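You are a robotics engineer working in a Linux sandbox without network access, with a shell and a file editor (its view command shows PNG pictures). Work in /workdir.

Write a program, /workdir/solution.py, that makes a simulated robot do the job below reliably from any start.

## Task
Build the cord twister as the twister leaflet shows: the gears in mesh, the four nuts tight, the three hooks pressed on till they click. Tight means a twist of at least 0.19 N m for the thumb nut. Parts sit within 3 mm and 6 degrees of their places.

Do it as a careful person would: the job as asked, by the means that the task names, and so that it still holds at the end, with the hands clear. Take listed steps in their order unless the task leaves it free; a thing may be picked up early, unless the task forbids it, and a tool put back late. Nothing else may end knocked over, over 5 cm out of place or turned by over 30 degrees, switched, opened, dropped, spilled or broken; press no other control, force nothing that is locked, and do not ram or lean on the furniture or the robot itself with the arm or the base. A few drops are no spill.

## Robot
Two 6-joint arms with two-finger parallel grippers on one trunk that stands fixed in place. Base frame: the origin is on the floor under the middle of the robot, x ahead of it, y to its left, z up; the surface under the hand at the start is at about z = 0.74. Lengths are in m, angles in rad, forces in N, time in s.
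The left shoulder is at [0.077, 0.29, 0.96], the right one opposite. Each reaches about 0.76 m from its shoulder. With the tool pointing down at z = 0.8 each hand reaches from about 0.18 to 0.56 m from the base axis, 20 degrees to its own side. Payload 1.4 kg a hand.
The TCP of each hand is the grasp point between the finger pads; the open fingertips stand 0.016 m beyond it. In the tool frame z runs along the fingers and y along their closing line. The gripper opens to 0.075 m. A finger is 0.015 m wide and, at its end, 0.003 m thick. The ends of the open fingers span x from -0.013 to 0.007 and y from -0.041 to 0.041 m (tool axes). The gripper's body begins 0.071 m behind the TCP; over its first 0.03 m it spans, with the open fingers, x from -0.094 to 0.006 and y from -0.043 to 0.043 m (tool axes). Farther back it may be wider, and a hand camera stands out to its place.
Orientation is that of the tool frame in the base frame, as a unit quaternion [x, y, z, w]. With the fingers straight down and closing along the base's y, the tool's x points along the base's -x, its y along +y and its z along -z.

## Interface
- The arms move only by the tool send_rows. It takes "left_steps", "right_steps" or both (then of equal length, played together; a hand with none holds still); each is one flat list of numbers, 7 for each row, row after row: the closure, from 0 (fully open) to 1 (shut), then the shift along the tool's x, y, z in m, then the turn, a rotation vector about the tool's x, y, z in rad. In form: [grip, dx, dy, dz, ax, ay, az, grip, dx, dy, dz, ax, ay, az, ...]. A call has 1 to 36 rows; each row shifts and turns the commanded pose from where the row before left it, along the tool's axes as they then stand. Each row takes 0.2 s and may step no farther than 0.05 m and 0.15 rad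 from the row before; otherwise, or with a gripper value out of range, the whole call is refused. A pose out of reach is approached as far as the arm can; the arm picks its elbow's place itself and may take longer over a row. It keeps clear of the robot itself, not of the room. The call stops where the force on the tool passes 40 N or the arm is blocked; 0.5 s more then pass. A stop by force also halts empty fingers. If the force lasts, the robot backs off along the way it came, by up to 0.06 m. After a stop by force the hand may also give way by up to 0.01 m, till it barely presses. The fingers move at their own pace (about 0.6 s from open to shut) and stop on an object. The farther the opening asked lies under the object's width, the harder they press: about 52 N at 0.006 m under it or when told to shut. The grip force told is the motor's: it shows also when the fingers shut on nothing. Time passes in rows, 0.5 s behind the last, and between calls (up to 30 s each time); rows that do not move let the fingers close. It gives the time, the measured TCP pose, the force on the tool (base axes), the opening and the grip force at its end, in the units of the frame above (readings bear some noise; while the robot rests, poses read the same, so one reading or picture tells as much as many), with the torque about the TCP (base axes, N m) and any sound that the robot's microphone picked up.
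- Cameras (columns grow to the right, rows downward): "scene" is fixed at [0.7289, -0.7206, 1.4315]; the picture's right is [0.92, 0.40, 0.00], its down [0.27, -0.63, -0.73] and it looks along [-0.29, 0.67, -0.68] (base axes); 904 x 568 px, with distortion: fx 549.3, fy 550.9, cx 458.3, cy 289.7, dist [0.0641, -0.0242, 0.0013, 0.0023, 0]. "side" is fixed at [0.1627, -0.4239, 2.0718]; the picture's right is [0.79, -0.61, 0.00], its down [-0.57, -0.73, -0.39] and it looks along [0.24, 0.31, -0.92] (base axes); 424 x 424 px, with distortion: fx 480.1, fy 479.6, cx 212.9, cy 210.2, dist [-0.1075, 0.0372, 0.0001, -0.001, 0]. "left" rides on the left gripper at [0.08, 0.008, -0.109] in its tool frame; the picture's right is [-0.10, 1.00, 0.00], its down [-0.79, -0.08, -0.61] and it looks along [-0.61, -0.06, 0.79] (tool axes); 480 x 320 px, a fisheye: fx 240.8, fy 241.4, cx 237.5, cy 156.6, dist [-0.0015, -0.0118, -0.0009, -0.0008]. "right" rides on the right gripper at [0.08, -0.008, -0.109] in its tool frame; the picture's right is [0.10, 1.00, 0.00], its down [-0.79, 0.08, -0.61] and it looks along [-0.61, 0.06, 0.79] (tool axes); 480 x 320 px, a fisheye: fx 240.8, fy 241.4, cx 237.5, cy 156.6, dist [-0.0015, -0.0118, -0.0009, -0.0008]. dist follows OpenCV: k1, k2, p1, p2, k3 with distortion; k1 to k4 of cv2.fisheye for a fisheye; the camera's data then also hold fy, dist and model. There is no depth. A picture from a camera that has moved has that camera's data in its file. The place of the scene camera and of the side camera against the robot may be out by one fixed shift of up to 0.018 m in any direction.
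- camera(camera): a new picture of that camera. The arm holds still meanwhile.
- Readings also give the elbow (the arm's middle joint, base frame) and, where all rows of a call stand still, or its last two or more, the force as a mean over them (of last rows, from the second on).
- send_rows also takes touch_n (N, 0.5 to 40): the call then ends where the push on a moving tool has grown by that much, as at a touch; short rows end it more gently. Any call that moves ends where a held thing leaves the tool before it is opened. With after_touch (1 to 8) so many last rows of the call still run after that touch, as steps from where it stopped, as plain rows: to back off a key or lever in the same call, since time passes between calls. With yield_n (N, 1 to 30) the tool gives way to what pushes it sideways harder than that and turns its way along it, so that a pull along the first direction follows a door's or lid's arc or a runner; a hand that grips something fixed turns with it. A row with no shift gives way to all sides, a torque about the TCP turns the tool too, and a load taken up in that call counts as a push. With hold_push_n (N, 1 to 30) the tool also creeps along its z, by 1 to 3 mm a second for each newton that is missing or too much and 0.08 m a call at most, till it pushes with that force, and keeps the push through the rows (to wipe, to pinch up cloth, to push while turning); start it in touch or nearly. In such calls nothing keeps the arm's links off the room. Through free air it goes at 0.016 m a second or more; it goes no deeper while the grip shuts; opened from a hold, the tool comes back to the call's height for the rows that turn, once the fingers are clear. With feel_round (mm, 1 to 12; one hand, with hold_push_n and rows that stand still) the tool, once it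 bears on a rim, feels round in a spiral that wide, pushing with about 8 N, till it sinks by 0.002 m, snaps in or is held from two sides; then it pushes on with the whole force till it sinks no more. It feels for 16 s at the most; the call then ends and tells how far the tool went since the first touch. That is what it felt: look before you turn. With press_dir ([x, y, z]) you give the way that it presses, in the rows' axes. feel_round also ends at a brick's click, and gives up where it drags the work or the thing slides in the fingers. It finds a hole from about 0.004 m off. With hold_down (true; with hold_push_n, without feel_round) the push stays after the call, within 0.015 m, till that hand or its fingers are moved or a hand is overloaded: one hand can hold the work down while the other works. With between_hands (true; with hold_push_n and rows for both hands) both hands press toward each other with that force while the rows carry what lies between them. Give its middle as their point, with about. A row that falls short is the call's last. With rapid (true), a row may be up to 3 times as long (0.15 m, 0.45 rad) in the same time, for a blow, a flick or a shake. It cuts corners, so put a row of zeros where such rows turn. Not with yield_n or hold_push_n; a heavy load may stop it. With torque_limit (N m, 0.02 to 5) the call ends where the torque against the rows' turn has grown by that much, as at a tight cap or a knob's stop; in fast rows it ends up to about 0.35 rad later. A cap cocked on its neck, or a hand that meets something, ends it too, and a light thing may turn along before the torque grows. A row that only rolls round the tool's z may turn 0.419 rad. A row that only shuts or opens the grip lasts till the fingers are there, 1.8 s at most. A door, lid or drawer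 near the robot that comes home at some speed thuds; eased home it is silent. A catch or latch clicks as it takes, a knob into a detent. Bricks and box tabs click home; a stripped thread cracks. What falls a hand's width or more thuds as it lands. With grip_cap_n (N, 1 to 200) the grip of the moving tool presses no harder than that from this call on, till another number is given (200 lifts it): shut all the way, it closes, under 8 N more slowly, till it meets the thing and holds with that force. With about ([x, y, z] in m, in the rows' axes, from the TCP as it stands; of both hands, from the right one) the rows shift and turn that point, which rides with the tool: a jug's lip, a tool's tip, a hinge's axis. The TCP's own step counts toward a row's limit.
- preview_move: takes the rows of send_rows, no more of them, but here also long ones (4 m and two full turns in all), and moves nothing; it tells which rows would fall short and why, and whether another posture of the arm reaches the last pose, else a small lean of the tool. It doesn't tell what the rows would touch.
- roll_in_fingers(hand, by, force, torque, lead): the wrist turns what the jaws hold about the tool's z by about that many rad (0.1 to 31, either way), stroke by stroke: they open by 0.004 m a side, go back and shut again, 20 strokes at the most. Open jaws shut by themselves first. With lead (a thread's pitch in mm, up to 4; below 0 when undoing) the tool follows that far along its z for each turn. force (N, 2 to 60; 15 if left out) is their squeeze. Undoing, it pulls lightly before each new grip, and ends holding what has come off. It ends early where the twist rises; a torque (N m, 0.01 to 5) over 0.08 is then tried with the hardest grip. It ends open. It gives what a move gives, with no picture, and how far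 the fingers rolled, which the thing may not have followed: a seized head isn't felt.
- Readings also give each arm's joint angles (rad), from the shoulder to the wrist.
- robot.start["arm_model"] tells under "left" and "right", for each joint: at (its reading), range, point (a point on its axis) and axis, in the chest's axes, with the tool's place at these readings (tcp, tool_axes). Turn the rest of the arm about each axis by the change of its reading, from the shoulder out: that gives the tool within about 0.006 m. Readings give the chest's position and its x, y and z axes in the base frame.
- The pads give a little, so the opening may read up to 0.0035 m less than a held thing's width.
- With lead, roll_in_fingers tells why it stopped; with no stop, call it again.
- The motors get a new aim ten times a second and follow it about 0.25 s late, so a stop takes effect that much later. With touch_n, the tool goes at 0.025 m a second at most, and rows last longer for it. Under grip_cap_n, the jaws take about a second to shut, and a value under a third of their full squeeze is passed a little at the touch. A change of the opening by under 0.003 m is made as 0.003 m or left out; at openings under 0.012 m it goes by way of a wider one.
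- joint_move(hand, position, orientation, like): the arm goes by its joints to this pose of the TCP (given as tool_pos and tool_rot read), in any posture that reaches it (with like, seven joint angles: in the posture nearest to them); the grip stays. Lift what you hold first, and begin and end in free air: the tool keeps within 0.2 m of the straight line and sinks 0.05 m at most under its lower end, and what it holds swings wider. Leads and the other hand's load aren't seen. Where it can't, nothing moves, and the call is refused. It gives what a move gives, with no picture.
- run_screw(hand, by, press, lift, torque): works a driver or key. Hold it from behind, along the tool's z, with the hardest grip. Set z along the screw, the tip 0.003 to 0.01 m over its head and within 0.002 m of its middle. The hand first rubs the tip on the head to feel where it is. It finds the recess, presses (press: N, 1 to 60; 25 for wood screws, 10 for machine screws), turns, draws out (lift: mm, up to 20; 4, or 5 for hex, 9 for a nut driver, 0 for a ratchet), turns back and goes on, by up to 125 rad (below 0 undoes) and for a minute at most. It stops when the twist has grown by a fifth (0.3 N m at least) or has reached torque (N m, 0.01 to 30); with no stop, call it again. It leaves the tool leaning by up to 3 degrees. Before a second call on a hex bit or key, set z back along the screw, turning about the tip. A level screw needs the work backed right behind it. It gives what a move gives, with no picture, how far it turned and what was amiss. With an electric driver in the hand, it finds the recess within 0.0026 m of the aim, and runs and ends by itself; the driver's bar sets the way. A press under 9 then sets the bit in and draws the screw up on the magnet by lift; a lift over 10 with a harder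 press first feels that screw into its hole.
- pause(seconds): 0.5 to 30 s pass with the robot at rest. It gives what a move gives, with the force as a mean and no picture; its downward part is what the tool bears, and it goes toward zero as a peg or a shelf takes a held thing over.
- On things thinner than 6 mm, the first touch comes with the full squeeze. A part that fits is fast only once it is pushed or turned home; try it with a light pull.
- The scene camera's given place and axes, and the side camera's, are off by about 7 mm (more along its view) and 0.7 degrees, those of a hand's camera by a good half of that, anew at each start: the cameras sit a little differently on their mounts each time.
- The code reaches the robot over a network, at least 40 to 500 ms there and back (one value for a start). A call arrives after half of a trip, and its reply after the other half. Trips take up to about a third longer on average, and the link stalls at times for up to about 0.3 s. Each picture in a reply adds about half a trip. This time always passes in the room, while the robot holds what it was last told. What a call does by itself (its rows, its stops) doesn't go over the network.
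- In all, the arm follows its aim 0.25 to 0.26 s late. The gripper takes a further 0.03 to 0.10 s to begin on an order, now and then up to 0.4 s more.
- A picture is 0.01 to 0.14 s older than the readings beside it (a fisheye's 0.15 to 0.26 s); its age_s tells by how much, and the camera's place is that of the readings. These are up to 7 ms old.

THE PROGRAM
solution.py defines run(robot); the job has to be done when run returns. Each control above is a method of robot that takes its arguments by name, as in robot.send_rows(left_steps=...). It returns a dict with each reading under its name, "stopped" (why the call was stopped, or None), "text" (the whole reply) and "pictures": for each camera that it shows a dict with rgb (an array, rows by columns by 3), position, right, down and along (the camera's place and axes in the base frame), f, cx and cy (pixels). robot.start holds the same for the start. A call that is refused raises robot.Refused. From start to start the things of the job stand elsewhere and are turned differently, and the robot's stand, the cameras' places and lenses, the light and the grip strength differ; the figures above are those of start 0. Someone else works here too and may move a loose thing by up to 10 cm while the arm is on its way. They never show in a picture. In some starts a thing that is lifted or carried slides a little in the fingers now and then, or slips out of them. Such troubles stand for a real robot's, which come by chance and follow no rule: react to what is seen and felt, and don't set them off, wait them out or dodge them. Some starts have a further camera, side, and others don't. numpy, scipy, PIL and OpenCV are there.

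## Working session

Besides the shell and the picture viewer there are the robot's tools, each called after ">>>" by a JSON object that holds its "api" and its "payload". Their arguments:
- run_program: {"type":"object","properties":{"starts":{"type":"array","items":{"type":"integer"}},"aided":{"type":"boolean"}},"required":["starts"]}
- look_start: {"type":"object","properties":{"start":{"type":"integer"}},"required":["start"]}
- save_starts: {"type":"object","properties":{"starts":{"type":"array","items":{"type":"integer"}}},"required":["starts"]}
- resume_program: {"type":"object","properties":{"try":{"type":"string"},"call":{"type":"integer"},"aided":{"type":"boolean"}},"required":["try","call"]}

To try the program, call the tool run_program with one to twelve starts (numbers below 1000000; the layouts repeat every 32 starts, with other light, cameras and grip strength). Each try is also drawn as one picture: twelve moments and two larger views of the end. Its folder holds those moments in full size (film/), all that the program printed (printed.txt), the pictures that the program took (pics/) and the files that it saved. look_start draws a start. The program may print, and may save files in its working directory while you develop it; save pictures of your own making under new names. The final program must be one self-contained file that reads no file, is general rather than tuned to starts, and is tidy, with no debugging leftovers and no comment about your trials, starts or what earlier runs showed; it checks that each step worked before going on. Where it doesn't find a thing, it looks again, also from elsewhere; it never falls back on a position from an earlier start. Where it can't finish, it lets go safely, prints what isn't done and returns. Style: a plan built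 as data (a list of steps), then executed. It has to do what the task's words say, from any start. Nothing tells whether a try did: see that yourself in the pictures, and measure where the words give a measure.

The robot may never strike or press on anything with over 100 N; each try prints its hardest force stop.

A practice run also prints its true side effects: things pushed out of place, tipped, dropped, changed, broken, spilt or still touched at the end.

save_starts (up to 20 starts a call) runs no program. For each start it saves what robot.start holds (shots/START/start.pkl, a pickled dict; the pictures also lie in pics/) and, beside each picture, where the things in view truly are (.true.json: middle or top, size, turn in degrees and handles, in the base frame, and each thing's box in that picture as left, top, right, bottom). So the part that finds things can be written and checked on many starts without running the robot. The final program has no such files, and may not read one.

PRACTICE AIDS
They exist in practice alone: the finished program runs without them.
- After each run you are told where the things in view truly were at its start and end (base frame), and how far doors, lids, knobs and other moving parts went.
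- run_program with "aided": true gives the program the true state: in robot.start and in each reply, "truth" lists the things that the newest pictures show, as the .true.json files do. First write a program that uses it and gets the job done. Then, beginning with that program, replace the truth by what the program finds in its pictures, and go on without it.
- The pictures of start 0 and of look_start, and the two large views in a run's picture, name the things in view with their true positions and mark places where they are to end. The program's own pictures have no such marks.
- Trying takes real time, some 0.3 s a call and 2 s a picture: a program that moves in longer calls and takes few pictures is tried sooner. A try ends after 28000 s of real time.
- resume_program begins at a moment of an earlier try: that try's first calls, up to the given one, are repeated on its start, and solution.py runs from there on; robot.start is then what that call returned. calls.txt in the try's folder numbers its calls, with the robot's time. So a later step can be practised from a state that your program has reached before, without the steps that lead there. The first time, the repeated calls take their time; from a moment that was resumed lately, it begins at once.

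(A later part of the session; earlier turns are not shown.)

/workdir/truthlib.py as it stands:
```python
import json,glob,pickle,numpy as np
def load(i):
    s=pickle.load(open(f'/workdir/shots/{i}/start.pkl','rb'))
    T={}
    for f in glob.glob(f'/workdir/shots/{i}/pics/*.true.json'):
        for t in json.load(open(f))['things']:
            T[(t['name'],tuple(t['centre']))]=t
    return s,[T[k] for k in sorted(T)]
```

```bash
cd /workdir; cat src/g_space.py src/h_calibrate.py src/i_grasp.py
```

```text
# ---------------------------------------------------------------- free space

def between(start, goal, count):
    return nudged(start, np.linspace(0, 1, count + 1)[:, None] * difference(goal, start))


def lengths(path, place, spin):
    """The lengths of a path's pieces, in units of place metres or spin radians, whichever is more."""
    steps = difference(path[1:], path[:-1])
    return np.maximum(np.linalg.norm(steps[:, :3], axis=1) / place, np.linalg.norm(steps[:, 3:], axis=1) / spin)


def clearance(balls, frames, bodies):
    """For each frame, the least gap between the balls that ride on it and the bodies."""
    points = apply(frames, balls[:, :3])
    low, high = points.min((0, 1)), points.max((0, 1))
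    least = np.full(len(frames), 0.05)
    for body in bodies:
        if np.linalg.norm(body.middle - np.clip(body.middle, low, high)) < body.shape.radius + 0.1:
            near = body.distance(frames[:, :3, 3], 0.35) < 0.35
            gaps = body.distance(points[near], 0.1) - balls[:, 3]
            least[near] = np.minimum(least[near], gaps.min(1, initial=1))
    return least


def route(hand, start, goal, bodies, room=20 * MM):
    """Waypoints from start to goal that keep the hand and its load off the bodies; None if there are none."""
    balls = hand.balls(max(hand.gap, hand.width), hand.load)

    def allowed(frames):
        return np.clip(hand.joints(frames), hand.arm.low, hand.arm.high)

    def raised(frames, level):
        lift = np.maximum(level - lowest_point(balls, frames), 0)
        return hand.frame_at(allowed(shifted(frames, np.outer(lift, UP))))

    for level in (0, 0.79, 0.82, 0.855, 0.89, 0.92, 0.95):
        ends = raised(np.array([start, goal]), level)
        first, last = allowed(ends)
        middle = raised(hand.frame_at(np.linspace(first, last, 3 + int(abs(last - first).max() / 0.025))), level)
        rise, sink = (between(a, b, 1 + int(lengths(np.array([a, b]), 8 * MM, 0.04)[0]))
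                      for a, b in ((start, middle[0]), (middle[-1], goal)))
        path = np.concatenate([rise[:-1], middle, sink[1:]])
        gaps = clearance(balls, path, bodies)
        way = np.r_[0, np.cumsum(lengths(path, 1, 10))]
        needed = np.minimum(room, np.minimum(gaps[0] + 0.1 * way, gaps[-1] + 0.1 * (way[-1] - way)))
        if np.all(gaps > needed - 2 * MM):
            beats = np.r_[0, np.cumsum(lengths(path, np.clip(gaps[1:], 0.012, 0.043), 0.135))]
            at = np.interp(np.linspace(0, beats[-1], 2 + int(beats[-1])), beats, np.arange(len(path)))[1:]
            piece = np.minimum(at.astype(int), len(path) - 2)
            return nudged(path[piece], (at - piece)[:, None] * difference(path[piece + 1], path[piece]))
    return None


def viewpoints(hand, target, distances, rolls=(-80, -40, 0, 40, 80), sides=(0,)):
    """Reachable tool poses that put the target in the camera's view, with the lines of sight and their lengths."""
    sway, tilt, roll, lean, side, distance = grid(*map(np.radians, (range(-60, 61, 15), range(-20, 61, 10), rolls,
                                                                   (12, 20), sides)), distances)
    axes = tool_axes(heading(target - hand.arm.root) + sway, tilt) @ about("z", roll)
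    sights = (axes @ unit(np.c_[-np.tan(lean), np.tan(side), np.ones(len(lean))])[..., None])[..., 0]
    frames = pose(axes, target - distance[:, None] * sights - axes @ hand.mount[:3, 3])
    reached = hand.margin(frames) > 0.08
    return frames[reached], sights[reached], distance[reached]


def view_costs(sights, distances, elevation):
    return distances / 0.07 + abs(np.arcsin(-sights[:, 2]) - elevation) / (14 * DEG)


def lowest_point(balls, frames):
    return (frames[:, 2, 3:] + frames[:, 2, :3] @ balls[:, :3].T - balls[:, 3]).min(1)

# ---------------------------------------------------------------- calibration

def find_base(shot):
    """The base as this shot alone places it, found by its brown bushes on green; None if it is not seen."""
    red, green, blue = np.moveaxis(shot.image, -1, 0)
    brown = ((red - green) / (red + green + blue + 20) > 0.05) & (red > 1.3 * blue)
    plate = (green > 1.08 * red) & (green > 0.92 * blue)
    count, labels, stats, centres = cv2.connectedComponentsWithStats(brown.astype(np.uint8))
    spots = []
    for k in range(1, count):
        if 12 < stats[k, 4] < 1500:
            inner, outer = (cv2.dilate(np.uint8(labels == k), np.ones((n, n), np.uint8)) for n in (5, 9))
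            if plate[outer > inner].mean() > 0.4:
                spots.append(centres[k])
    if len(spots) < 4:
        return None
    spots = shot.on_level(spots, PLATE_LEVEL + 8 * MM)
    found = []
    for centre in spots:
        arms = spots[np.argsort(np.linalg.norm(spots - centre, axis=1))[1:4]] - centre
        star = np.mean(np.exp(3j * heading(arms)))
        if abs(star) > 0.8 and np.all(abs(np.linalg.norm(arms, axis=1) - SHAFT_CIRCLE * MM) < 10 * MM):
            for yaw in np.angle(star) / 3 + np.radians([0, 120, 240]):
                guess = pose(about("z", yaw), [*centre[:2], PLATE_LEVEL])
                rough = Body(BASE, guess, spread(10 * MM, 3 * DEG))
                body = fit(rough, [shot], sigmas=(5, 4, 3, 2, 1.5, 1, 1))
                found.append((shot.match(body)[0], body))
    score, body = max(found, key=lambda entry: entry[0], default=(0, None))
    return body if score > 0.3 else None


def calibrate(hands, views, base):
    """Finds the joint offsets, the camera mounts and the base's pose that agree with all views of the base.

    views holds, for each hand, pairs of a shot and the base's pose and doubt as that shot placed it.
    """
    mounts = [find_mount(hand, [shot for shot, _ in seen]) for hand, seen in zip(hands, views)]
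    records = []
    for hand, seen in zip(hands, views):
        for shot, body in seen:
            hand.place_shot(shot)
            doubt = body.doubt + spread(0.5 * MM, 0.12 * DEG)
            records.append((hand, hand.arm.joints(shot.reading), inverse(shot.frame) @ body.frame,
                            np.linalg.cholesky(np.linalg.inv(doubt)).T))

    def adopt(x):
        for hand, (mount, _), own in zip(hands, mounts, x[4:].reshape(2, 15)):
            hand.offsets, hand.stand, hand.mount = own[:6], own[6:9], nudged(mount, own[9:])
        return nudged(base.frame, [*x[:3], 0, 0, x[3]])

    def view_misses(x):
        frame = adopt(x)
        return np.array([weight @ difference(hand.frame_at(joints) @ hand.mount @ seen, frame)
                         for hand, joints, seen, weight in records])

    arm_doubt = np.diag(np.r_[np.radians([0.6, 0.8, 0.8, 2.5, 2.5, 2.5]), 8 * MM, 2 * MM, 1 * MM] ** 2)
    known = np.linalg.inv(block_diag(np.diag(np.r_[0.1, 0.1, 0.3 * MM, 1] ** 2),
                                     arm_doubt, mounts[0][1], arm_doubt, mounts[1][1]))
    x = np.zeros(len(known))
    for scale in (100, 30, 10, 5, 4, 4):
        misses, slopes = jacobian(view_misses, x)
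        weights = 1 / (1 + (misses ** 2).sum(1) / scale ** 2)
        x = x - np.linalg.solve(known + np.einsum("v,vij,vik->jk", weights, slopes, slopes),
                                known @ x + np.einsum("v,vij,vi->j", weights, slopes, misses))
    return Body(BASE, adopt(x), spread(0.7 * MM, 0.15 * DEG)), np.linalg.norm(view_misses(x), axis=1)


def consensus(bases):
    """The upright pose that most sightings of the base agree on."""
    frames = np.array([body.frame for body in bases])
    yaws = heading(frames[:, :3, 0])
    yaw = yaws[abs(wrap(yaws[:, None] - yaws)).sum(1).argmin()]
    alike = abs(wrap(yaws - yaw)) < 10 * DEG
    place = [*np.median(frames[alike, :2, 3], 0), PLATE_LEVEL]
    return Body(BASE, pose(about("z", yaw + np.median(wrap(yaws[alike] - yaw))), place))

# ---------------------------------------------------------------- grasps

SPARE_GAP = 10 * MM
FLIPPED = about("x", np.pi)


def pad_contact(points):
    """Which points (x, y, z in the tool's axes) lie between the finger pads."""
    x, z = points[..., 0] / MM, points[..., 2] / MM
    return (z < 15.5) & (z > -14) & (x < 6) & (x > np.interp(-z, -FINGER_CUTS[:, 0], FINGER_CUTS[:, 1]) + 1)


class Kind:
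    """A kind of part, of which the kit has count.

    holds are the round sections (bottom, top, diameter) that the fingers may pinch. tilts are those at which it
    lies on a flat top, leans those at which it may lean on an edge. rests maps the tilts at which it may be let go
    to the tilts at which it then lies. teeth is how often its outline repeats in a turn, 0 if it is round. meshes
    tells that its turn matters, and flips that both ends are alike.
    """

    def __init__(self, name, count, shape, colour, holds, tilts, leans=(), rests=(), teeth=0, meshes=False, flips=False):
        self.name, self.count, self.shape, self.colour = name, count, shape, colour
        self.tilts, self.leans, self.rests = tilts, leans, dict(rests)
        self.teeth, self.meshes, self.flips = teeth, meshes, flips
        tables = [self.pinches(*np.array(hold) * MM) for hold in holds]
        self.grasps, self.widths, self.flaws = (np.concatenate(column) for column in zip(*tables))

    def pinches(self, bottom, top, width):
        """Tool poses in the part's axes that close along its y, with their widths and what each lacks in hold."""
        pads = np.array([(-4, 0, 0), (-2, 0, 5), (0, 0, 9), (0, 0, 12.5)]) * MM
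        heights = np.linspace(bottom + 2 * MM, top - 2 * MM, 2 + int((top - bottom) / (7 * MM)))
        tilt, pad, height = grid(np.radians(np.arange(-180, 180, 5)), np.arange(len(pads)), heights)
        axes = tool_axes(0, tilt)
        grasps = pose(axes, np.outer(height, UP) - (axes @ pads[pad][..., None])[..., 0])
        line = apply(inverse(grasps), np.outer(np.arange(bottom + 0.25 * MM, top, 0.5 * MM), UP))
        errors = 1.5 * MM * np.array([(1, 0, 0), (-1, 0, 0), (0, 0, 1), (0, 0, -1)])
        contact = np.min([pad_contact(line + error).sum(1) for error in errors], 0) * 0.5 * MM
        free = clearance(hand_balls(width + 4 * MM), grasps, [Body(self.shape, pose())])
        good = (contact > 1.9 * MM) & (free > 1.5 * MM)
        flaws = 1.5 * np.clip(1 - contact / (10 * MM), 0, 1) ** 2 + 0.5 * (pad == 3) + 0.1 * (pad == 2)
        return grasps[good], np.full(good.sum(), width), flaws[good]


class Stances:
    """The ways in which the hands can hold a part at any of the given frames, each with a cost.

    The costs first count reach and height alone; check adds the nearness of obstacles.
    """

    def __init__(self, hands, kind, frames, grasps, widths):
        self.hands, self.kind, self.frames = hands, kind, frames
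        rise = frames[:, 2, :3] @ grasps[:, :3, [0, 2]].transpose(2, 1, 0)
        at, grasp = np.nonzero((rise[1] < -0.15) & (rise[0] < 0.7) & (abs(frames[:, 2, 1:2]) < 0.55))
        floors = np.minimum(apply(frames, kind.shape.skin)[..., 2].min(1), MAT_LEVEL).clip(TABLE_LEVEL)
        columns = []
        for k, hand in enumerate(hands):
            balls = hand.balls(20 * MM)
            balls = balls[ConvexHull(balls[:, :3]).vertices]
            for piece in np.array_split(np.arange(len(at)), 1 + len(at) // 20000):
                tools = frames[at[piece]] @ grasps[grasp[piece]]
                margin = hand.margin(tools)
                heights = tools[:, 2, 3:] + tools[:, 2, :3] @ balls[:, :3].T - balls[:, 3]
                room = np.minimum(heights.min(1) - TABLE_LEVEL, heights[:, balls[:, 2] > 0].min(1) - floors[at[piece]])
                good = (margin > 0.02) & (room > LEAST_ROOM)
                tools, piece = tools[good], piece[good]
                cost = (np.clip(1 - margin[good] / 0.4, 0, 1) ** 2 + 0.6 * (1 + tools[:, 2, 2])
                        + 2 * abs(tools[:, 2, 1]) + 0.05 * abs(hand.joints(tools)[:, 5]))
                columns.append((np.full(len(piece), k), at[piece], grasp[piece], tools, cost, crowding(room[good])))
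        self.hand, self.at, self.grasp, self.tools, self.plain, crowded = map(np.concatenate, zip(*columns))
        self.widths, self.cost = widths[self.grasp], self.plain + crowded
        self.checked, self.ways = np.zeros(len(self.cost), bool), np.tile(UP, (len(self.cost), 1))

    def check(self, chosen, obstacles):
        """Finds the way in and out of the chosen stances, straight up or along the fingers, and their true costs."""
        own = [Body(self.kind.shape, pose())]
        for k, width in set(zip(self.hand[chosen], self.widths[chosen])):
            these = chosen[(self.hand[chosen] == k) & (self.widths[chosen] == width)]
            hand, tools = self.hands[k], self.tools[these]
            balls, bodies = hand.balls(width + SPARE_GAP), obstacles(hand)
            to_part = inverse(self.frames[self.at[these]])

            def scrapes(ways):
                return np.any([clearance(balls, to_part @ shifted(tools, s * MM * ways), own) < 1.5 * MM
                               for s in (6, 14, 24)], 0)

            ways = np.where(scrapes(UP)[:, None], -tools[:, :3, 2], UP)
            path = [tools, shifted(tools, 15 * MM * UP), shifted(tools, HOVER * ways)]
            room = np.min([clearance(balls, frames, bodies) - extra * MM for frames, extra in zip(path, (0, 1, 3))], 0)
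            blocked = (room < LEAST_ROOM) | scrapes(ways) | (hand.margin(path[2]) < 0.01)
            self.cost[these] = np.where(blocked, np.inf, self.plain[these] + crowding(room))
            self.checked[these], self.ways[these] = True, ways


HOVER, LEAST_ROOM = 35 * MM, 1.5 * MM


def crowding(room):
    return 2 * np.clip(1 - room / (6 * MM), 0, 1) ** 2


def spins(frame, start=0.0):
    return frame @ pose(about("z", start + np.radians(np.arange(0, 360, 10))))


def resting_frames(kind, spot):
    """Frames in which the part may be let go on the spot, and a label of the pose that each one ends in."""
    frames, labels = [], []
    for (tilt, rest), sign, yaw in itertools.product(kind.rests.items(), (1, -1), range(0, 360, 20)):
        if tilt or sign > 0:
            axes = about("z", yaw * DEG) @ about("y", sign * tilt * DEG)
            middle, lowest = axes @ kind.shape.middle, (kind.shape.skin @ axes[2]).min()
            frames.append(pose(axes, spot - [middle[0], middle[1], lowest]))
            labels.append((*spot, rest, (yaw + 90 - 90 * sign) % 360 if rest % 180 else 0))
    return frames, labels


class Move:
    """One pick and put: the hand, its pose and way out at either end, and the part's frame at the far end."""

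    def __init__(self, part, stances, pick, put, final, cost):
        self.hand, self.width = stances.hands[stances.hand[pick]], stances.widths[pick]
        self.pick, self.put, self.final, self.cost = stances.tools[pick], stances.tools[put], final, cost
        self.pick_way, self.put_way = stances.ways[pick], stances.ways[put]
        self.goal = self.put @ inverse(self.pick) @ part.frame


def plan_move(hands, part, goals, spots, obstacles):
    """The first move of the cheapest chain that takes the part to a goal, setting it down on spots if need be.

    goals are pairs of a frame and a cost. The search runs over poses of the part and grasps, linked by stances.
    """
    kind, axes = part.kind, part.frame[:3, :3]
    level = np.arctan2(-axes[2, 1], -axes[2, 0]) if abs(axes[2, 2]) < 0.99 else 0.0
    ends = [(frame, cost) for frame, cost in goals] + [(flipped(f, kind), cost) for f, cost in goals if kind.flips]
    frames = [spins(frame, level) for frame in [part.frame] + [frame for frame, _ in ends]]
    extra = np.repeat([0] + [cost for _, cost in ends], 36)
    places = [0] * 36 + [1] * 36 * len(ends)
    phases = list(np.arange(len(places)) % (36 // np.gcd(36, kind.teeth))) if kind.meshes else [0] * len(places)
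    names = {}
    for spot in spots:
        resting, labels = resting_frames(kind, spot)
        frames.append(np.array(resting).reshape(-1, 4, 4))
        places += [names.setdefault(label, 2 + len(names)) for label in labels]
    stances = Stances(hands, kind, np.concatenate(frames), kind.grasps, kind.widths)
    padding = np.zeros(len(places) - len(extra), int)
    place, extra, phase = (np.r_[column, padding][stances.at] for column in (places, extra, phases))
    _, grasp = np.unique((phase * 2 + stances.hand) * len(kind.grasps) + stances.grasp, return_inverse=True)
    flaws = kind.flaws[stances.grasp]

    def least(index, values):
        found = np.full(max(len(names) + 2, index.max(initial=0) + 1), np.inf)
        np.minimum.at(found, index, values)
        return found

    def spread_from(source, leave, arrive):
        """Least costs from the source pose to each stance's pose and grasp."""
        at_pose = np.where(np.arange(len(names) + 2) == source, 0, np.inf)
        for _ in range(3 if spots else 1):
            in_hand = least(grasp, at_pose[place] + leave)
            at_pose = np.minimum(at_pose, least(place, in_hand[grasp] + arrive))
        return at_pose[place], in_hand[grasp]

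    for _ in range(200):
        picks = np.where(place == 1, np.inf, stances.cost + flaws + 3 * (place > 1))
        puts = np.where(place == 0, np.inf, stances.cost + extra)
        before_pick, before_put = spread_from(0, picks, puts)
        after_put, after_pick = spread_from(1, puts, picks)
        through = np.minimum(before_pick + picks + after_pick, before_put + puts + after_put)
        best = through.min(initial=np.inf)
        if np.isinf(best):
            return None
        if np.all(stances.checked[through < best + 1e-6]):
            pick = np.where(place == 0, picks + after_pick, np.inf).argmin()
            put = np.where(grasp == grasp[pick], puts + after_put, np.inf).argmin()
            return Move(part, stances, pick, put, place[put] == 1, best)
        waiting = np.flatnonzero(~stances.checked & np.isfinite(through))
        stances.check(waiting[np.argsort(through[waiting])[:150]], obstacles)
    return None


def flipped(frame, kind):
    return frame @ pose(FLIPPED, 2 * kind.shape.middle[2] * UP)


DRIVE = Kind("drive gear", 1, DRIVE_GEAR, "red", [(43.2, 54.5, 15.8), (54.5, 68, 7.4), (34, 43.2, 53.5)],
             (0, 54, 127, 180), (40, 68, 106), {54: 54, 40: 54, 70: 54}, teeth=20)
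PINION = Kind("small gear", 3, SMALL_GEAR, "detail", [(20.8, 32.2, 15.8), (32.2, 50, 7.4)],
              (0, 39, 113), (25, 55, 98, 128), {39: 39, 55: 39}, teeth=12, meshes=True)
SLEEVE = Kind("spacer", 4, SPACER, "dark", [(0, 35.5, 15.8)], (0, 90), (74,), {0: 0, 90: 90, 180: 180}, flips=True)
THUMB_NUT = Kind("thumb nut", 4, NUT, "yellow", [(6, 14, 24.8)], (0, 46, 90, 180), (14, 30, 60, 75, 110, 135, 160),
                 {0: 0, 12: 0, 50: 50, 65: 50, 90: 90, 100: 90})
STRAND_HOOK = Kind("hook", 3, HOOK, "detail", [(0, 17, 17.4)], (0, 90), (55, 73, 107), {0: 0, 12: 0, 90: 90}, teeth=1)
LID = Kind("cover", 1, COVER, "yellow", [(4, 22.5, 21.6)], (0,), teeth=1, meshes=True)


class Part(Body):
    """A part of the kit. sighted is its body as one hand last saw it, and seen_from that hand and its joints."""

    def __init__(self, kind, frame, doubt):
        super().__init__(kind.shape, frame, doubt)
        self.kind, self.sighted, self.seen_from, self.fitted = kind, None, None, False
```

```bash
cd /workdir; cat src/j_find.py src/k_cell.py src/m_handle.py
```

```text
# ---------------------------------------------------------------- finding parts

CELL = 2 * MM


def tones(rgb):
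    """Brightness (as a logarithm), yellowness and redness of colours."""
    red, green, blue = np.moveaxis(rgb, -1, 0)
    total = red + green + blue + 25
    return np.stack([np.log(total), (green - blue) / total, (red - green) / total], -1)


def blurred(image, sigma):
    return cv2.GaussianBlur(np.asarray(image, np.float32), (0, 0), sigma / CELL)


def bench_level(base, points):
    """The height of the mat or the table under the points."""
    local = apply(inverse(base.frame), points)[..., :2]
    return np.where(((local > MAT.low[:2]) & (local < MAT.high[:2])).all(-1), MAT_LEVEL, TABLE_LEVEL)


class Chart:
    """The bench as seen from above, merged from several shots, at a height over it.

    Its layers tell how much detail, darkness, yellow and red each cell has beyond the bench around it.
    """

    def __init__(self, base, shots, low, high, screens, height=7 * MM):
        x, y = np.meshgrid(*[np.arange(a, b, CELL) for a, b in zip(low, high)], indexing="ij")
        self.points = apply(base.frame, np.dstack([x, y, 0 * x]).reshape(-1, 3)).reshape(x.shape + (3,))
        self.points[..., 2] = bench_level(base, self.points) + height
        coarse = self.points[1::3, 1::3]
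        total, self.weight = np.zeros(x.shape + (4,)), np.zeros(x.shape)
        for shot in shots:
            seen = shot.shows(coarse.reshape(-1, 3), screens, grown=3 * MM).reshape(coarse.shape[:2])
            seen = cv2.resize(np.float32(seen), x.shape[::-1]) > 0.5
            if seen.any():
                rays = self.points - shot.eye
                weight = seen * np.clip(blurred(seen, 4 * MM) * 2.5 - 1.2, 0, 1) * rays[..., 2] ** 2 / (rays * rays).sum(-1) ** 2.5
                total += weight[..., None] * self.measure(tones(shot.sample(shot.pixels(self.points))), seen)
                self.weight += weight
        self.layer = dict(zip(("detail", "dark", "yellow", "red"), np.moveaxis(total, -1, 0) / (self.weight + 3)))

    @staticmethod
    def measure(tone, seen):
        def mean(values, sigma):
            return blurred(values * seen[..., None], sigma) / (blurred(seen, sigma)[..., None] + 0.02)

        smooth = mean(tone, 3 * MM)
        across, down = np.gradient(tone[..., 0])
        xx, xy, yy = np.moveaxis(mean(np.dstack([across * across, across * down, down * down]), 5 * MM), -1, 0)
        detail = np.sqrt(np.maximum((xx + yy) / 2 - np.hypot((xx - yy) / 2, xy), 0))
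        dark = mean(tone, 30 * MM)[..., 0] - smooth[..., 0]
        return np.dstack([detail, dark, smooth[..., 1:] - np.median(tone[seen][:, 1:], 0)])

    def places(self, kind):
        """Places that look like a part of the kind, the likeliest first."""
        layer, (size, least) = self.layer[kind.colour], LOOKS[kind.colour]
        if kind is LID:
            layer, size, least = np.minimum(layer, 0.1), 40 * MM, 0.04
        plain = np.clip(1.5 - np.hypot(self.layer["yellow"], self.layer["red"]) / 0.1, 0, 1)
        layer = blurred(layer * (plain if kind.colour in ("dark", "detail") else 1), size)
        top = cv2.dilate(layer, cv2.getStructuringElement(cv2.MORPH_ELLIPSE, (2 * int(20 * MM / CELL) + 1,) * 2))
        cells = np.argwhere((layer >= top) & (layer > least))
        return [self.points[cell] for cell in sorted(map(tuple, cells), key=lambda cell: -layer[cell])]

    def cloth(self):
        """The blue-green cloth as a body, if it is on the chart."""
        teal = cv2.erode(np.uint8(self.layer["red"] < -0.1), np.ones((7, 7), np.uint8))
        count, labels, stats, _ = cv2.connectedComponentsWithStats(teal)
        if count < 2 or stats[1:, 4].max() < 100:
            return []
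        rim = self.points[labels == 1 + stats[1:, 4].argmax()][:, :2] / MM
        return [Body(Shape(hulls=[[(x, y, z) for x, y in rim[ConvexHull(rim).vertices] for z in (0, 55)]]),
                     pose(place=TABLE_LEVEL * UP))]


# For each layer of the chart: the size of a part's mark on it, and the least height of that mark.
LOOKS = {"red": (12 * MM, 0.06), "yellow": (4 * MM, 0.07), "dark": (4 * MM, 0.3), "detail": (5 * MM, 0.03)}


def find_leaflet(base, shots):
    """The leaflet's body, from the step in brightness along its foot and its sides."""
    slope = unit(LEAFLET.corners[0][1] - LEAFLET.corners[0][0])
    foot = np.outer(np.linspace(-0.15, 0.15, 16), [0, 1, 0])
    sides = np.vstack([np.outer(np.linspace(0.02, 0.12, 6), slope) + [0, y, 0] for y in (-0.212, 0.212)])

    def best(frames, edge, inward):
        total = 0
        for shot in shots:
            points = apply(frames, np.vstack([edge + 7 * MM * inward, edge - 7 * MM * inward])).reshape(-1, 3)
            light = tones(shot.sample(shot.pixels(points).reshape(len(frames), -1, 2)))[..., 0].reshape(len(frames), 2, -1)
            seen = shot.shows(points).reshape(light.shape).all(1)
            total = total + (np.clip(light[:, 0] - light[:, 1], -0.4, 0.4) * seen).sum(1)
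        return frames[total.argmax()]

    ahead, yaw = grid(np.arange(-34, 50, 3) * MM, np.radians(np.arange(-10, 11, 2)))
    frame = best(base.frame @ pose(about("z", yaw), LEAFLET_PLACE + np.outer(ahead, [1, 0, 0])), foot, slope)
    along = frame @ pose(place=np.outer(np.arange(-60, 61, 3) * MM, [0, 1, 0]))
    return Body(LEAFLET, best(along, sides, -np.sign(sides) * [0, 1, 0]))


def attitudes(kind):
    """The directions in which a loose part's axis may point, as rotations, and how unlikely each one is."""
    found = [(about("z", yaw) @ about("y", tilt * DEG), 0.03 * (tilt in kind.leans))
             for tilt in kind.tilts + kind.leans
             for yaw in np.linspace(0, 2 * np.pi, 1 + int(22 * abs(np.sin(tilt * DEG))), endpoint=False)]
    return found


def colour_fits(kind, shot, body):
    """Whether the picture has the kind's colour where the body is."""
    inner = apply(body.frame, 0.3 * body.shape.middle + 0.7 * body.shape.skin)
    around = body.middle + ring_marks(0, 0, 0, body.shape.radius + 8 * MM, 4 * MM)[:, :3]
    light, yellow, red = np.moveaxis(tones(shot.sample(shot.pixels(inner)))
                                     - np.median(tones(shot.sample(shot.pixels(around))), 0), -1, 0)
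    share = {"red": red > 0.1, "yellow": (yellow > 0.05) & (red < 2 * yellow), "dark": light < -0.5,
             "detail": (np.hypot(yellow, red) < 0.1) & (light > -0.9)}[kind.colour].mean()
    return share > 0.4


def identify(kind, place, level, shots, others):
    """The pose of a part of the kind that rests on the level near the place, and how well it fits the shots."""
    shape = kind.shape
    doubt = spread(np.array([1, 1, 0.3]) * np.clip(0.3 * shape.radius, 6 * MM, 12 * MM), 7 * DEG)
    others = [b for b in others if b.distance(place[None], 0.15)[0] < 0.15]

    def laid(axes):
        return pose(axes, np.r_[place[:2] - (axes @ shape.middle)[:2], level - (shape.skin @ axes[2]).min()])

    def rough(frame):
        return sum(shot.slide(Body(shape, frame, doubt), others)[1] for shot in shots)

    guesses = [(laid(axes), flaw) for axes, flaw in attitudes(kind)]
    guesses = sorted(guesses, key=lambda guess: 2 * guess[1] - rough(guess[0]))[:8]
    count = {0: 1, 1: 60 if kind is LID else 8}.get(kind.teeth, 3)
    twists = pose(about("z", np.arange(count) * 2 * np.pi / max(kind.teeth, 1) / count))
    results = []
    for frame, flaw in guesses:
        for twisted in sorted(frame @ twists, key=rough, reverse=True)[:max(1, 6 // len(guesses))]:
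            body = Body(shape, twisted, doubt)
            for shot in shots + shots:
                body = track(Body(shape, body.frame, body.doubt + spread(1.5 * MM, 1 * DEG)), shot, others)[0]
            scores = [track(Body(shape, body.frame, spread(1.5 * MM, 0.5 * DEG)), shot, others)[1] for shot in shots]
            results.append((np.mean(scores) - flaw, body))
    score, body = max(results, key=lambda result: result[0])
    return body, score * colour_fits(kind, shots[-1], body)

# ---------------------------------------------------------------- the work cell

class Cell:
    """The two hands and what is known about the bench."""

    def __init__(self, robot):
        self.robot = robot
        self.hands = [Hand(robot, "left"), Hand(robot, "right")]
        self.fixtures = [Body(STAND, pose()), Body(TABLE, pose(place=(0.4, 0, PLATE_LEVEL)))]
        self.base, self.parts, self.survey = None, [], []

    def obstacles(self, hand, skip=()):
        other = self.hands[hand is self.hands[0]]
        idle = Body(IDLE_HAND, self.rest_pose(other))
        return [b for b in self.fixtures + self.parts + [idle] if not any(b is s for s in skip)]

    def rest_pose(self, hand):
        return pose(tool_axes(0.5 * np.sign(hand.arm.root[1]), 0), hand.arm.root * [0, 1.42, 0] + [0.28, 0, 0.98])

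    def travel(self, hand, goal, rest=2):
        """Takes the hand through free air to the goal, with the other one out of the way."""
        other = self.hands[hand is self.hands[0]]
        if np.linalg.norm(difference(other.aim, self.rest_pose(other))[:3]) > 0.02:
            self.park(other)
        self.move(hand, goal, rest)

    def park(self, hand):
        self.move(hand, self.rest_pose(hand), 1)

    def move(self, hand, goal, rest):
        for _ in range(3):
            path = route(hand, hand.aim, hand.within_reach(goal), self.obstacles(hand))
            if path is None:
                raise Trouble(f"the {hand.side} hand finds no free way")
            stopped = hand.play(path, rest=rest)
            if not stopped and lengths(np.array([hand.frame, hand.aim]), 9 * MM, 2 * DEG)[0] < 1:
                return
            if stopped not in (None, "out of reach"):
                break
            hand.command = hand.reading
        raise Trouble(f"the {hand.side} hand did not get to its place: {stopped or 'it lags behind'}")

    def look_from(self, hand, frame):
        self.travel(hand, frame, rest=3)
        return hand.look()

    def overview(self, stations):
        """Pictures of the bench from camera stations (x, y on the hand's own side, tilt)."""
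        shots = []
        for hand in self.hands:
            for x, y, tilt in stations:
                eye = np.array([x, y * np.sign(hand.arm.root[1]), 1.06])
                axes = tool_axes(0.3 * heading(eye - hand.arm.root), tilt * DEG)
                shots.append(self.look_from(hand, pose(axes, eye - axes @ hand.mount[:3, 3])))
        self.survey += shots
        return shots

    def set_base(self, base):
        self.base = base
        self.fixtures[1:] = [base] + [Body(shape, base.frame) for shape in (TABLE, MAT, STOPS, RACK, RAILS, LEAFLET)]

    def find_station(self):
        """Finds the base and calibrates both arms on it."""
        for stations in OVERVIEWS:
            found = [body for body in map(find_base, self.overview(stations)) if body]
            if found:
                break
        else:
            raise Trouble("the base is nowhere to be seen")
        self.set_base(consensus(found))
        views = [self.base_views(hand) for hand in self.hands[::-1]][::-1]
        base, misses = calibrate(self.hands, views, consensus([body for seen in views for _, body in seen]))
        if np.median(misses) > 8:
            raise Trouble("the views of the base do not agree")
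        self.set_base(base)
        for shot in self.survey:
            shot.hand.place_shot(shot)

    def base_views(self, hand, count=8):
        """Sightings of the base from postures that differ as much as they can."""
        frames, sights, distances = viewpoints(hand, self.base.frame[:3, 3], np.arange(0.21, 0.46, 0.04))
        balls = hand.balls(OPENING)
        cost = np.where(lowest_point(balls, frames) > SAFE_LEVEL + 0.01, view_costs(sights, distances, 60 * DEG), np.inf)
        frames = frames[np.argsort(cost)[:max(60, np.sum(cost < cost.min() + 1.6))]]
        frames = frames[clearance(balls, frames, self.obstacles(hand)) > 35 * MM]
        joints, chosen = hand.joints(frames), [0]
        while len(chosen) < min(2 * count, len(frames)):
            apart = np.linalg.norm((joints[:, None] - joints[chosen]) * [2, 1, 1, 1, 1, 0.5], axis=2)
            chosen.append(int(apart.min(1).argmax()))
        seen = []
        for k in sorted(chosen[:count], key=lambda k: joints[k, 5]) + chosen[count:]:
            if len(seen) < count:
                self.survey.append(self.look_from(hand, frames[k]))
                body = find_base(self.survey[-1])
                seen += [(self.survey[-1], body)] if body else []
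        if len(seen) < 4:
            raise Trouble(f"the {hand.side} camera does not make out the base")
        return seen

    def look_at(self, target, distance, elevation=55, hands=None, unlike=(), skip=(), level=0.0):
        """A picture of the target from a clear viewpoint, at about the distance and elevation asked for.

        unlike are earlier shots whose line of sight is to be avoided. The hand stays above the level.
        """
        options = []
        probes = target + box(*np.array([(-10, -10, -2), (10, 10, 6)]) * MM)
        for hand in hands or self.hands:
            frames, sights, distances = viewpoints(hand, target, distance + np.arange(0, 0.3, 0.03), sides=(-20, 0, 20))
            balls, bodies = hand.balls(OPENING, hand.load), self.obstacles(hand)
            cost = view_costs(sights, distances, elevation * DEG) + 0.15 * abs(hand.joints(frames) - hand.joints(hand.aim)).sum(1)
            for shot in unlike:
                cost += 3 * np.clip(1 - np.arccos(np.clip(sights @ unit(target - shot.eye), -1, 1)) / (40 * DEG), 0, 1)
            order = np.argsort(np.where(lowest_point(balls, frames) > level, cost, np.inf))[:600]
            screens = [b for b in bodies if not any(b is s for s in skip) and b.distance(target[None], 0.1)[0] < 0.1]
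            free = (k for piece in np.array_split(order, 10) if len(piece)
                    for k in piece[clearance(balls, frames[piece], bodies) > 18 * MM])
            for k in itertools.islice(free, 60):
                hidden = np.any([b.hides(target - distances[k] * sights[k], probes) for b in screens], 0)
                options.append((cost[k] + 6 * np.mean(hidden), hand, frames[k]))
                if not np.any(hidden):
                    break
        if not options:
            raise Trouble("no camera can be brought to look there")
        _, hand, frame = min(options, key=lambda option: option[0])
        return self.look_from(hand, frame)

    def sweep(self, places):
        """Pictures from above of places (x, y in mm) on the bench, given in the base's axes."""
        targets = apply(self.base.frame, np.c_[places, np.full(len(places), -30)] * MM)
        return [self.look_at(target, 0.24, 75, level=SAFE_LEVEL) for target in targets]


SAFE_LEVEL = 0.855
SWEEP = [(-170, 300), (100, 300), (140, 170), (140, 50), (-170, 80), (-170, -80), (140, -50), (140, -170), (20, -330),
         (-170, -320)]
IDLE_HAND = Shape(hulls=[box((-110, -50, -290), (20, 50, 16)), box((0, -25, -130), (100, 25, -90))])
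OVERVIEWS = [[(0.22, 0.38, -12), (0.42, 0.40, 12), (0.42, 0.12, 12), (0.22, 0.12, -12)],
             [(0.25, 0.25, -10), (0.33, 0.50, 0), (0.46, 0.27, 22), (0.33, 0.02, 5)]]

# ---------------------------------------------------------------- picking and placing

def carried(tool, old, new, teeth=0):
    """The tool pose that stands to a round part at the frame new as it stood to it at the frame old."""
    rotation = turn(align(old[:3, 2], new[:3, 2]))
    if teeth:
        spin = heading(new[:3, :3].T @ rotation @ old[:3, 0])
        rotation = turn(-wrap(spin, 2 * np.pi / teeth) * new[:3, 2]) @ rotation
    return pose(rotation, new[:3, 3] - rotation @ old[:3, 3]) @ tool


class Handler(Cell):
    """Picks parts up and sets them down, watching them with the hand cameras."""

    def others(self, part):
        return [b for b in self.fixtures[1:] + self.parts if b is not part and b.frame is not None]

    def sight(self, hand, part, shot=None):
        """Brings the part's pose up to date from a new picture. Gives how well it matched and the share in view."""
        shot = shot or hand.look()
        joints = hand.arm.joints(shot.reading)
        same_hand = part.seen_from is not None and part.seen_from[0] is hand
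        drift = min(0.4 + 2.5 * np.linalg.norm(joints - part.seen_from[1]), 3) if same_hand else 3
        blurred = Body(part.shape, part.frame, part.doubt + spread(drift * MM * np.array([1, 1, 0.6]), drift * 0.2 * DEG))
        body, score, share = track(blurred, shot, self.others(part))
        if score > 0.25:
            part.frame, part.doubt, part.seen_from = body.frame, body.doubt, (hand, joints)
        return score, share

    def pick(self, part, move):
        hand, planned = move.hand, part.frame
        teeth = part.kind.teeth * part.meshes

        def grasp():
            return carried(move.pick, planned, part.frame, teeth)

        hand.gap = move.width + SPARE_GAP
        self.travel(hand, shifted(grasp(), HOVER * move.pick_way), rest=3)
        self.sight(hand, part)
        hand.go([shifted(grasp(), s * MM * move.pick_way) for s in (28, 20, 12, 5, 0)], rest=2)
        hand.settle(grasp(), 1.0 * MM)
        self.sight(hand, part)
        hand.settle(grasp(), 0.8 * MM)
        before = inverse(hand.frame) @ part.frame
        hand.set_gap(0, rest=2)
        if abs(hand.width + 1.5 * MM - move.width) > 3 * MM:
            raise Trouble(f"the fingers closed to {hand.width / MM:.0f} mm on the {part.kind.name}")
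        self.take(hand, part, before)
        hand.go([shifted(hand.aim, s * MM * UP) for s in (4, 10, 20, 35)], rest=3)
        self.inspect(hand)

    def take(self, hand, part, frame):
        """Notes the part as held. The pads centre it and bring its axis into their plane."""
        axis = frame[:3, 2] * [1, 0, 1]
        nearest = frame[:3, 3] - frame[:3, 2] * (frame[:3, 3] @ frame[:3, 2])
        frame = shifted(swung(frame, nearest, align(frame[:3, 2], axis)), [0, -nearest[1], 0])
        spin = np.outer(unit(axis), unit(axis)) * ((3 if part.kind.teeth else 20) * DEG) ** 2
        doubt = spread(np.array([0.8, 0.3, 0.8]) * MM, np.array([0.5, 1.0, 0.5]) * DEG) + block_diag(np.zeros((3, 3)), spin)
        hand.load, hand.part = Body(part.shape, frame, doubt), part
        self.parts.remove(part)

    def inspect(self, hand, shot=None):
        """Brings the pose of the held part in the fingers up to date."""
        shot = shot or hand.look()
        load = hand.load
        blurred = Body(load.shape, load.frame, load.doubt + spread(np.array([0.3, 0.05, 0.3]) * MM, 0.3 * DEG))
        others = [Body(b.shape, inverse(shot.tool) @ b.frame) for b in self.others(None)]
        body, score, share = track(blurred, shot.from_tool(), others)
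        if score > 0.25:
            hand.load = body
        return score, share

    def release(self, hand, way):
        part = hand.part
        part.frame, part.seen_from = hand.frame @ hand.load.frame, None
        part.doubt = spread(1.5 * MM, 2 * DEG)
        hand.load = hand.part = None
        self.parts.append(part)
        hand.set_gap(hand.width + 1.5 * MM + SPARE_GAP, rest=1)
        hand.go([shifted(hand.aim, s * MM * way) for s in (6, 14, 24, 35)], rest=3)

    def sight_base(self, hand, shot):
        """The shift of the base, as this shot shows it, from where the hand's calibration has it."""
        held = [Body(hand.load.shape, shot.tool @ hand.load.frame)] if hand.load else []
        guess = Body(BASE, self.base.frame, spread(1.5 * MM, 0.4 * DEG))
        body, score, share = track(guess, shot, self.others(self.base) + held)
        return body.frame @ inverse(self.base.frame) if score > 0.25 else pose()

    def line_up(self, hand, goal, tool, height):
        """Holds the part the height above the goal, on its axis. Gives the tool pose that would seat it."""
        teeth = hand.part.kind.teeth * hand.part.meshes
        for _ in range(4):
            shot = hand.look()
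            self.inspect(hand, shot)
            seat = carried(tool, tool @ hand.load.frame, self.sight_base(hand, shot) @ goal, teeth)
            miss = difference(shifted(seat, height * UP), hand.frame)
            hand.settle(shifted(seat, height * UP), 0.4 * MM)
            if np.linalg.norm(miss[:3]) < 4 * MM and np.linalg.norm(miss[3:]) < 2 * DEG:
                break
        return seat
```

```bash
cd /workdir; cat dev/rt.py dev/x1.py dev/off.py dev/d0.py; cat solution.py; ls dev runs
```

```text
# dev runtime: exec'd by the dev solution.py
import glob,sys,pickle,os,time,types,traceback
sys.path[:0]=['/workdir']
_src=''.join(open(f).read() for f in sorted(glob.glob('/workdir/src/*.py')))
open('program.py','w').write(_src)
M=types.ModuleType('prog');sys.modules['prog']=M
exec(compile(_src,os.path.abspath('program.py'),'exec'),M.__dict__)
globals().update({k:v for k,v in M.__dict__.items() if not k.startswith('__')})
np.set_printoptions(precision=4,suppress=True,linewidth=200)
_log=open('log.txt','a')
def say(*a): print(*a,file=_log,flush=True)
def mm(v,n=1): return (np.asarray(v)*1e3).round(n)
def dg(v,n=1): return np.degrees(v).round(n)
def pdiff(a,b): d=difference(a,b);return f'{mm(d[:3])}mm {dg(d[3:])}deg'
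class Spy:
    def __init__(s,robot,calls=0):
        s.r=robot;s.start=robot.start;s.Refused=robot.Refused;s.n=calls;s.truth={};s.last_truth=robot.start.get('truth');s.verbose=True
    def __getstate__(s): return {'n':s.n}
    def __getattr__(s,name):
        if name.startswith('__') or name=='r': raise AttributeError(name)
        def call(**kw):
            r=getattr(s.r,name)(**kw);s.n+=1
            if r.get('truth') is not None: s.last_truth=r['truth']
            if name=='camera': say(f'#{s.n} camera',kw['camera'])
            else:
                h='left' if 'left_steps' in kw or kw.get('hand')=='left' else 'right'
                o={k:(np.round(v,3).tolist() if not isinstance(v,(str,bool)) else v) for k,v in kw.items() if not k.endswith('_steps')}
                extra=[l for l in r['text'].split('\n') if not l.startswith(('left_','right_','time','chest','truth')) and l.strip() and 'joints allow' not in l]
                say(f"#{s.n} t={r['time']:.1f} {name[:9]} {h[0]} {len(kw.get(h+'_steps',[]))//7} {o or ''} p={mm(r[h+'_tool_pos'])} F={r[h+'_contact_force']} T={r[h+'_ft_torque']} w={r[h+'_grip_width']*1e3:.1f} g={r[h+'_gripper_force']}",' | '.join(extra)[:400])
            return r
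        return call
def _shot_get(s):
    d=dict(s.__dict__);[d.pop(k,None) for k in('image','slant','grain')];return d
def _shot_set(s,d):
    s.__dict__.update(d);s.prepare()
M.Shot.__getstate__=_shot_get;M.Shot.__setstate__=_shot_set
class _P(pickle.Pickler):
    def persistent_id(s,o):
        if isinstance(o,Spy): return 'robot'
        if isinstance(o,(M.Shape,getattr(M,'Kind',M.Shape))):
            for k,v in M.__dict__.items():
                if v is o: return k
def dump(o,f): _P(open(f,'wb')).dump(o)
def undump(f,robot=None):
    class U(pickle.Unpickler):
        def persistent_load(s,k): return robot if k=='robot' else M.__dict__[k]
    return U(open(f,'rb')).load()
def checkpoint(cell,name):
    dump(cell,f'cp_{name}.pkl');say(f'== checkpoint {name} call {cell.robot.n}')
def draw(shot,bodies,z=3,others=(),centre=None,half=60,gamma=1):
    im=cv2.resize(shot.rgb[:,:,::-1],None,fx=z,fy=z,interpolation=cv2.INTER_CUBIC)
    if gamma!=1: im=(255*(im/255.)**gamma).astype(np.uint8)
    for k,b in enumerate(bodies):
        for u in shot.outline(b,others)[1]: cv2.circle(im,tuple(int(round(x)) for x in (u+.5)*z-.5),1,[(255,0,255),(0,255,255),(255,255,0)][k%3],-1)
    if centre is not None:
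        u=shot.pixels(centre) if len(centre)==3 else np.array(centre,float)
        im=cv2.getRectSubPix(im,(int(2*half*z),int(2*half*z)),tuple(np.clip(np.round(u*z),0,np.array(im.shape[1::-1])-1)))
    return im
from mont import mont
KINDS_BY={'drive gear':DRIVE,'small gear':PINION,'spacer':SLEEVE,'thumb nut':THUMB_NUT,'strand hook':STRAND_HOOK,'gear cover':LID}
_track=M.track;TRACKS=[]
def _tr(body,shot,others=(),*a,**k):
    b,sc,sh=_track(body,shot,others,*a,**k)
    if VERBOSE[0]:
        name=[k for k,v in M.__dict__.items() if v is body.shape];name=name[0] if name else '?'
        n=len(TRACKS);TRACKS.append(0)
        say(f'    track{n} {name} sc {sc:.2f} sh {sh:.2f} moved {pdiff(b.frame,body.frame)} sd {mm(np.sqrt(np.diag(b.doubt))[:3])} at {mm(b.frame[:3,3])}')
        if VERBOSE[0]>1:
            os.makedirs('ov',exist_ok=True);half=min(200,int(max(body.shape.radius*1.3,.03)*240/np.linalg.norm(b.middle-shot.eye)))
            z=max(2,int(round(150/half)));im=draw(shot,[b],z,others,centre=b.middle,half=half,gamma=.75)
            cv2.imwrite(f'ov/{n:03d}.jpg',im)
    return b,sc,sh
VERBOSE=[0];M.track=_tr
def seed_truth(cell,T):
    for t in T:
        k=KINDS_BY[t['name']];R=about('z',np.radians(t['yaw']+(90 if k is LID else 0)))@about('y',np.radians(t['tilt']))
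        cell.parts.append(Part(k,pose(R,np.array(t['centre'])-R@k.shape.middle),spread([.003,.003,.001],np.radians([.3,.3,3]))))
def seat_frame(cell,x,y,z): return cell.base.frame@pose(place=np.array([x,y,z])*MM)
def klog(hand):
    q=hand.arm.joints(hand.reading);dq=hand.arm.joints(hand.command)-q
    _,J=jacobian(lambda s:difference(hand.arm.forward(q+s),hand.arm.forward(q)),np.zeros(6))
    tau=J.T@np.r_[hand.force,hand.reply[hand.side+'_ft_torque']]
    print(*dq,*tau,file=open('k.txt','a'))
def descend(hand,seat,heights,tag=''):
    for h in heights:
        tgt=shifted(seat,h*MM*UP);d=tgt[2,3]-hand.aim[2,3]
        hand.go([shifted(hand.aim,d*UP)],rest=2,stride=.004)
        say('   ',tag,'h',h,'at',pdiff(hand.frame,seat))
def truth(cell,name,near):
    cell.robot.camera(camera='scene')
    T=[t for t in cell.robot.last_truth if t['name']==name] if isinstance(cell.robot.last_truth,list) else [t for t in cell.robot.last_truth['things'] if t['name']==name]
    t=min(T,key=lambda t:np.linalg.norm(np.array(t['centre'])-near));say('      TRUE',t['centre'],t['yaw'],t['tilt'])
def put(cell,k,g,mouth,hs):
    G=seat_frame(cell,*g)
    p=min((p for p in cell.parts if p.kind is k and not p.fitted),key=lambda p:np.linalg.norm(p.middle-G[:3,3])+(k is THUMB_NUT)*(1-p.frame[2,2]))
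    m=plan_move(cell.hands,p,[(G,0)],[],lambda h:cell.obstacles(h,[p]));hand=m.hand
    say('=====',k.name,hand.side,m.cost,'width',m.width,'tilt',dg(np.arctan2(-m.pick[2,0],-m.pick[2,2])))
    cell.pick(p,m)
    tool=carried(m.put,m.put@hand.load.frame,m.goal,k.teeth*p.meshes)
    cell.travel(hand,shifted(tool,(mouth+12)*MM*UP),rest=3)
    seat=cell.line_up(hand,m.goal,tool,(mouth+8)*MM)
    descend(hand,seat,hs)
    cell.inspect(hand)
    return p,m,hand,seat,G
def search(sh,s,c,rots,doubt,keep=6):
    out=[]
    for R in rots:
        b=Body(sh,pose(R,c-R@sh.middle),doubt);F=s.slide(b);_,px,n,_=s.outline(Body(sh,F))
        if len(px)>8: out.append((s.agreement(px,n).mean(),b,F))
    out.sort(key=lambda o:-o[0]);res=[]
    for _,b,F in out[:keep]:
        f=fit(b,[s],start=F);res.append((s.match(f)[0],f))
    return max(res,key=lambda r:r[0]) if res else (0,None)
def touch(cell,hand,point,tilt):
    A=tool_axes(heading(point-hand.arm.root),tilt);tips=np.array([(x,0,z) for z,a,b,_ in FINGER_CUTS for x in(a,b)])*MM@A.T
    low=tips[tips[:,2].argmin()];T=pose(A,point-low)
    if hand.margin(T)<.02: say('no reach');return
    hand.gap=0.004;cell.travel(hand,shifted(T,.02*UP));hand.go([shifted(T,.008*UP)],rest=1);o=[]
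    for h in range(6,-11,-2):
        hand.go([shifted(T,h*MM*UP)],rest=2);o.append(f'{h}:{(hand.frame[2,3]-T[2,3])*1e3:.1f}({hand.force[2]:.0f})')
    say('TOUCH',hand.side,dg(tilt),mm(point),' '.join(o));hand.go([shifted(T,.02*UP)])
KJ=np.array([200,550,200,12,12,12.])
def yield_step(hand,point,force):
    q=hand.joints(hand.frame);local=apply(inverse(hand.frame),point)
    _,J=jacobian(lambda s:apply(hand.frame_at(q+s),local),np.zeros(6))
    return -(J.T@force)/KJ
import os;os.makedirs('/tmp/w',exist_ok=True);os.chdir('/tmp/w')
exec(open('/workdir/dev/rt.py').read())
def upright_crop(s,c,half,n=200,gamma=.75):
    w=unit(c-s.eye);r=unit(np.cross(w,UP));d=np.cross(w,r)
    xs=np.linspace(-half,half,n);Y,X=np.meshgrid(xs,xs,indexing='ij')
    im=s.sample(s.pixels(c+X[...,None]*r+Y[...,None]*d),s.rgb,cv2.INTER_CUBIC)[:,:,::-1].copy()
    im=(255*(im/255.)**gamma).astype(np.uint8)
    cv2.putText(im,'%d'%np.degrees(np.arcsin(-w[2])),(2,12),0,.4,(0,255,255));return im
exec(open('/workdir/dev/off.py').read())
import truthlib
M.BLOB=Shape([(0,0,-10,32,22)]);M.BIG=Shape([(0,0,-45,45,42)])
def load(i):
    cell=undump(sorted(glob.glob(f'/workdir/runs/0[23]*_start{i}/cp_cal.pkl'))[-1]);cell.T=truthlib.load(i)[1];return cell
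exec(open('/workdir/dev/rt.py').read())
def run(robot):
    robot=Spy(robot);cell=Handler(robot);h=cell.hands[0];cell.park(cell.hands[1])
    for tilt,roll,z in((12,0,.93),(45,0,.87),(35,100,.88)):
      for bend in (60,40,30,22,16,10,22,40,16,60):
        A=tool_axes(0,tilt*DEG)@about('z',roll*DEG);xs=np.arange(.3,.85,.0005);F=pose(A,np.c_[xs,.3+0*xs,z+0*xs])
        f=F[abs(h.joints(F)[:,2]-h.arm.crook-bend*DEG).argmin()]
        r=h.play([f],rest=3)
        print(tilt,bend,'x',mm(f[0,3],0),'q',dg(h.reply['left_joint angles'][3]-h.arm.crook),dg(h.joints(h.frame)[2]-h.arm.crook),pdiff(h.frame,f),r,file=open('o.txt','a'))
dev:
__pycache__
_all.py
basefits.pkl
d0.py
e0.py
lib.py
off.py
rt.py
t1.py
t10.py
t11.py
t12.py
t13.py
t14.py
t15.py
t16.py
t17.py
t18.py
t19.py
t2.py
t20.py
t21.py
t22.py
t23.py
t24.py
t25.py
t26.py
t27.py
t28.py
t29.py
t3.py
t30.py
t31.py
t4.py
t5.py
t6.py
t7.py
t8.py
t9.py
v0.py
x1.py
xlib.py

runs:
002_start1
004_start5
005_start0
005_start3
005_start5
005_start7
006_start22
006_start5
007_start21
007_start5
007_start6
008_start5
009_start5
010_start5
011_start5
012_start5
013_start5
014_start5
015_start5
016_start5
017_start5
018_start5
019_start5
020_start5
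021_start1
021_start19
021_start24
021_start26
021_start27
021_start28
021_start3
021_start30
022_start18
022_start2
022_start21
022_start23
022_start26
022_start27
022_start29
022_start8
023_start2
024_start2
025_start2
026_start18
026_start23
026_start24
026_start26
026_start27
026_start6
027_start26
```

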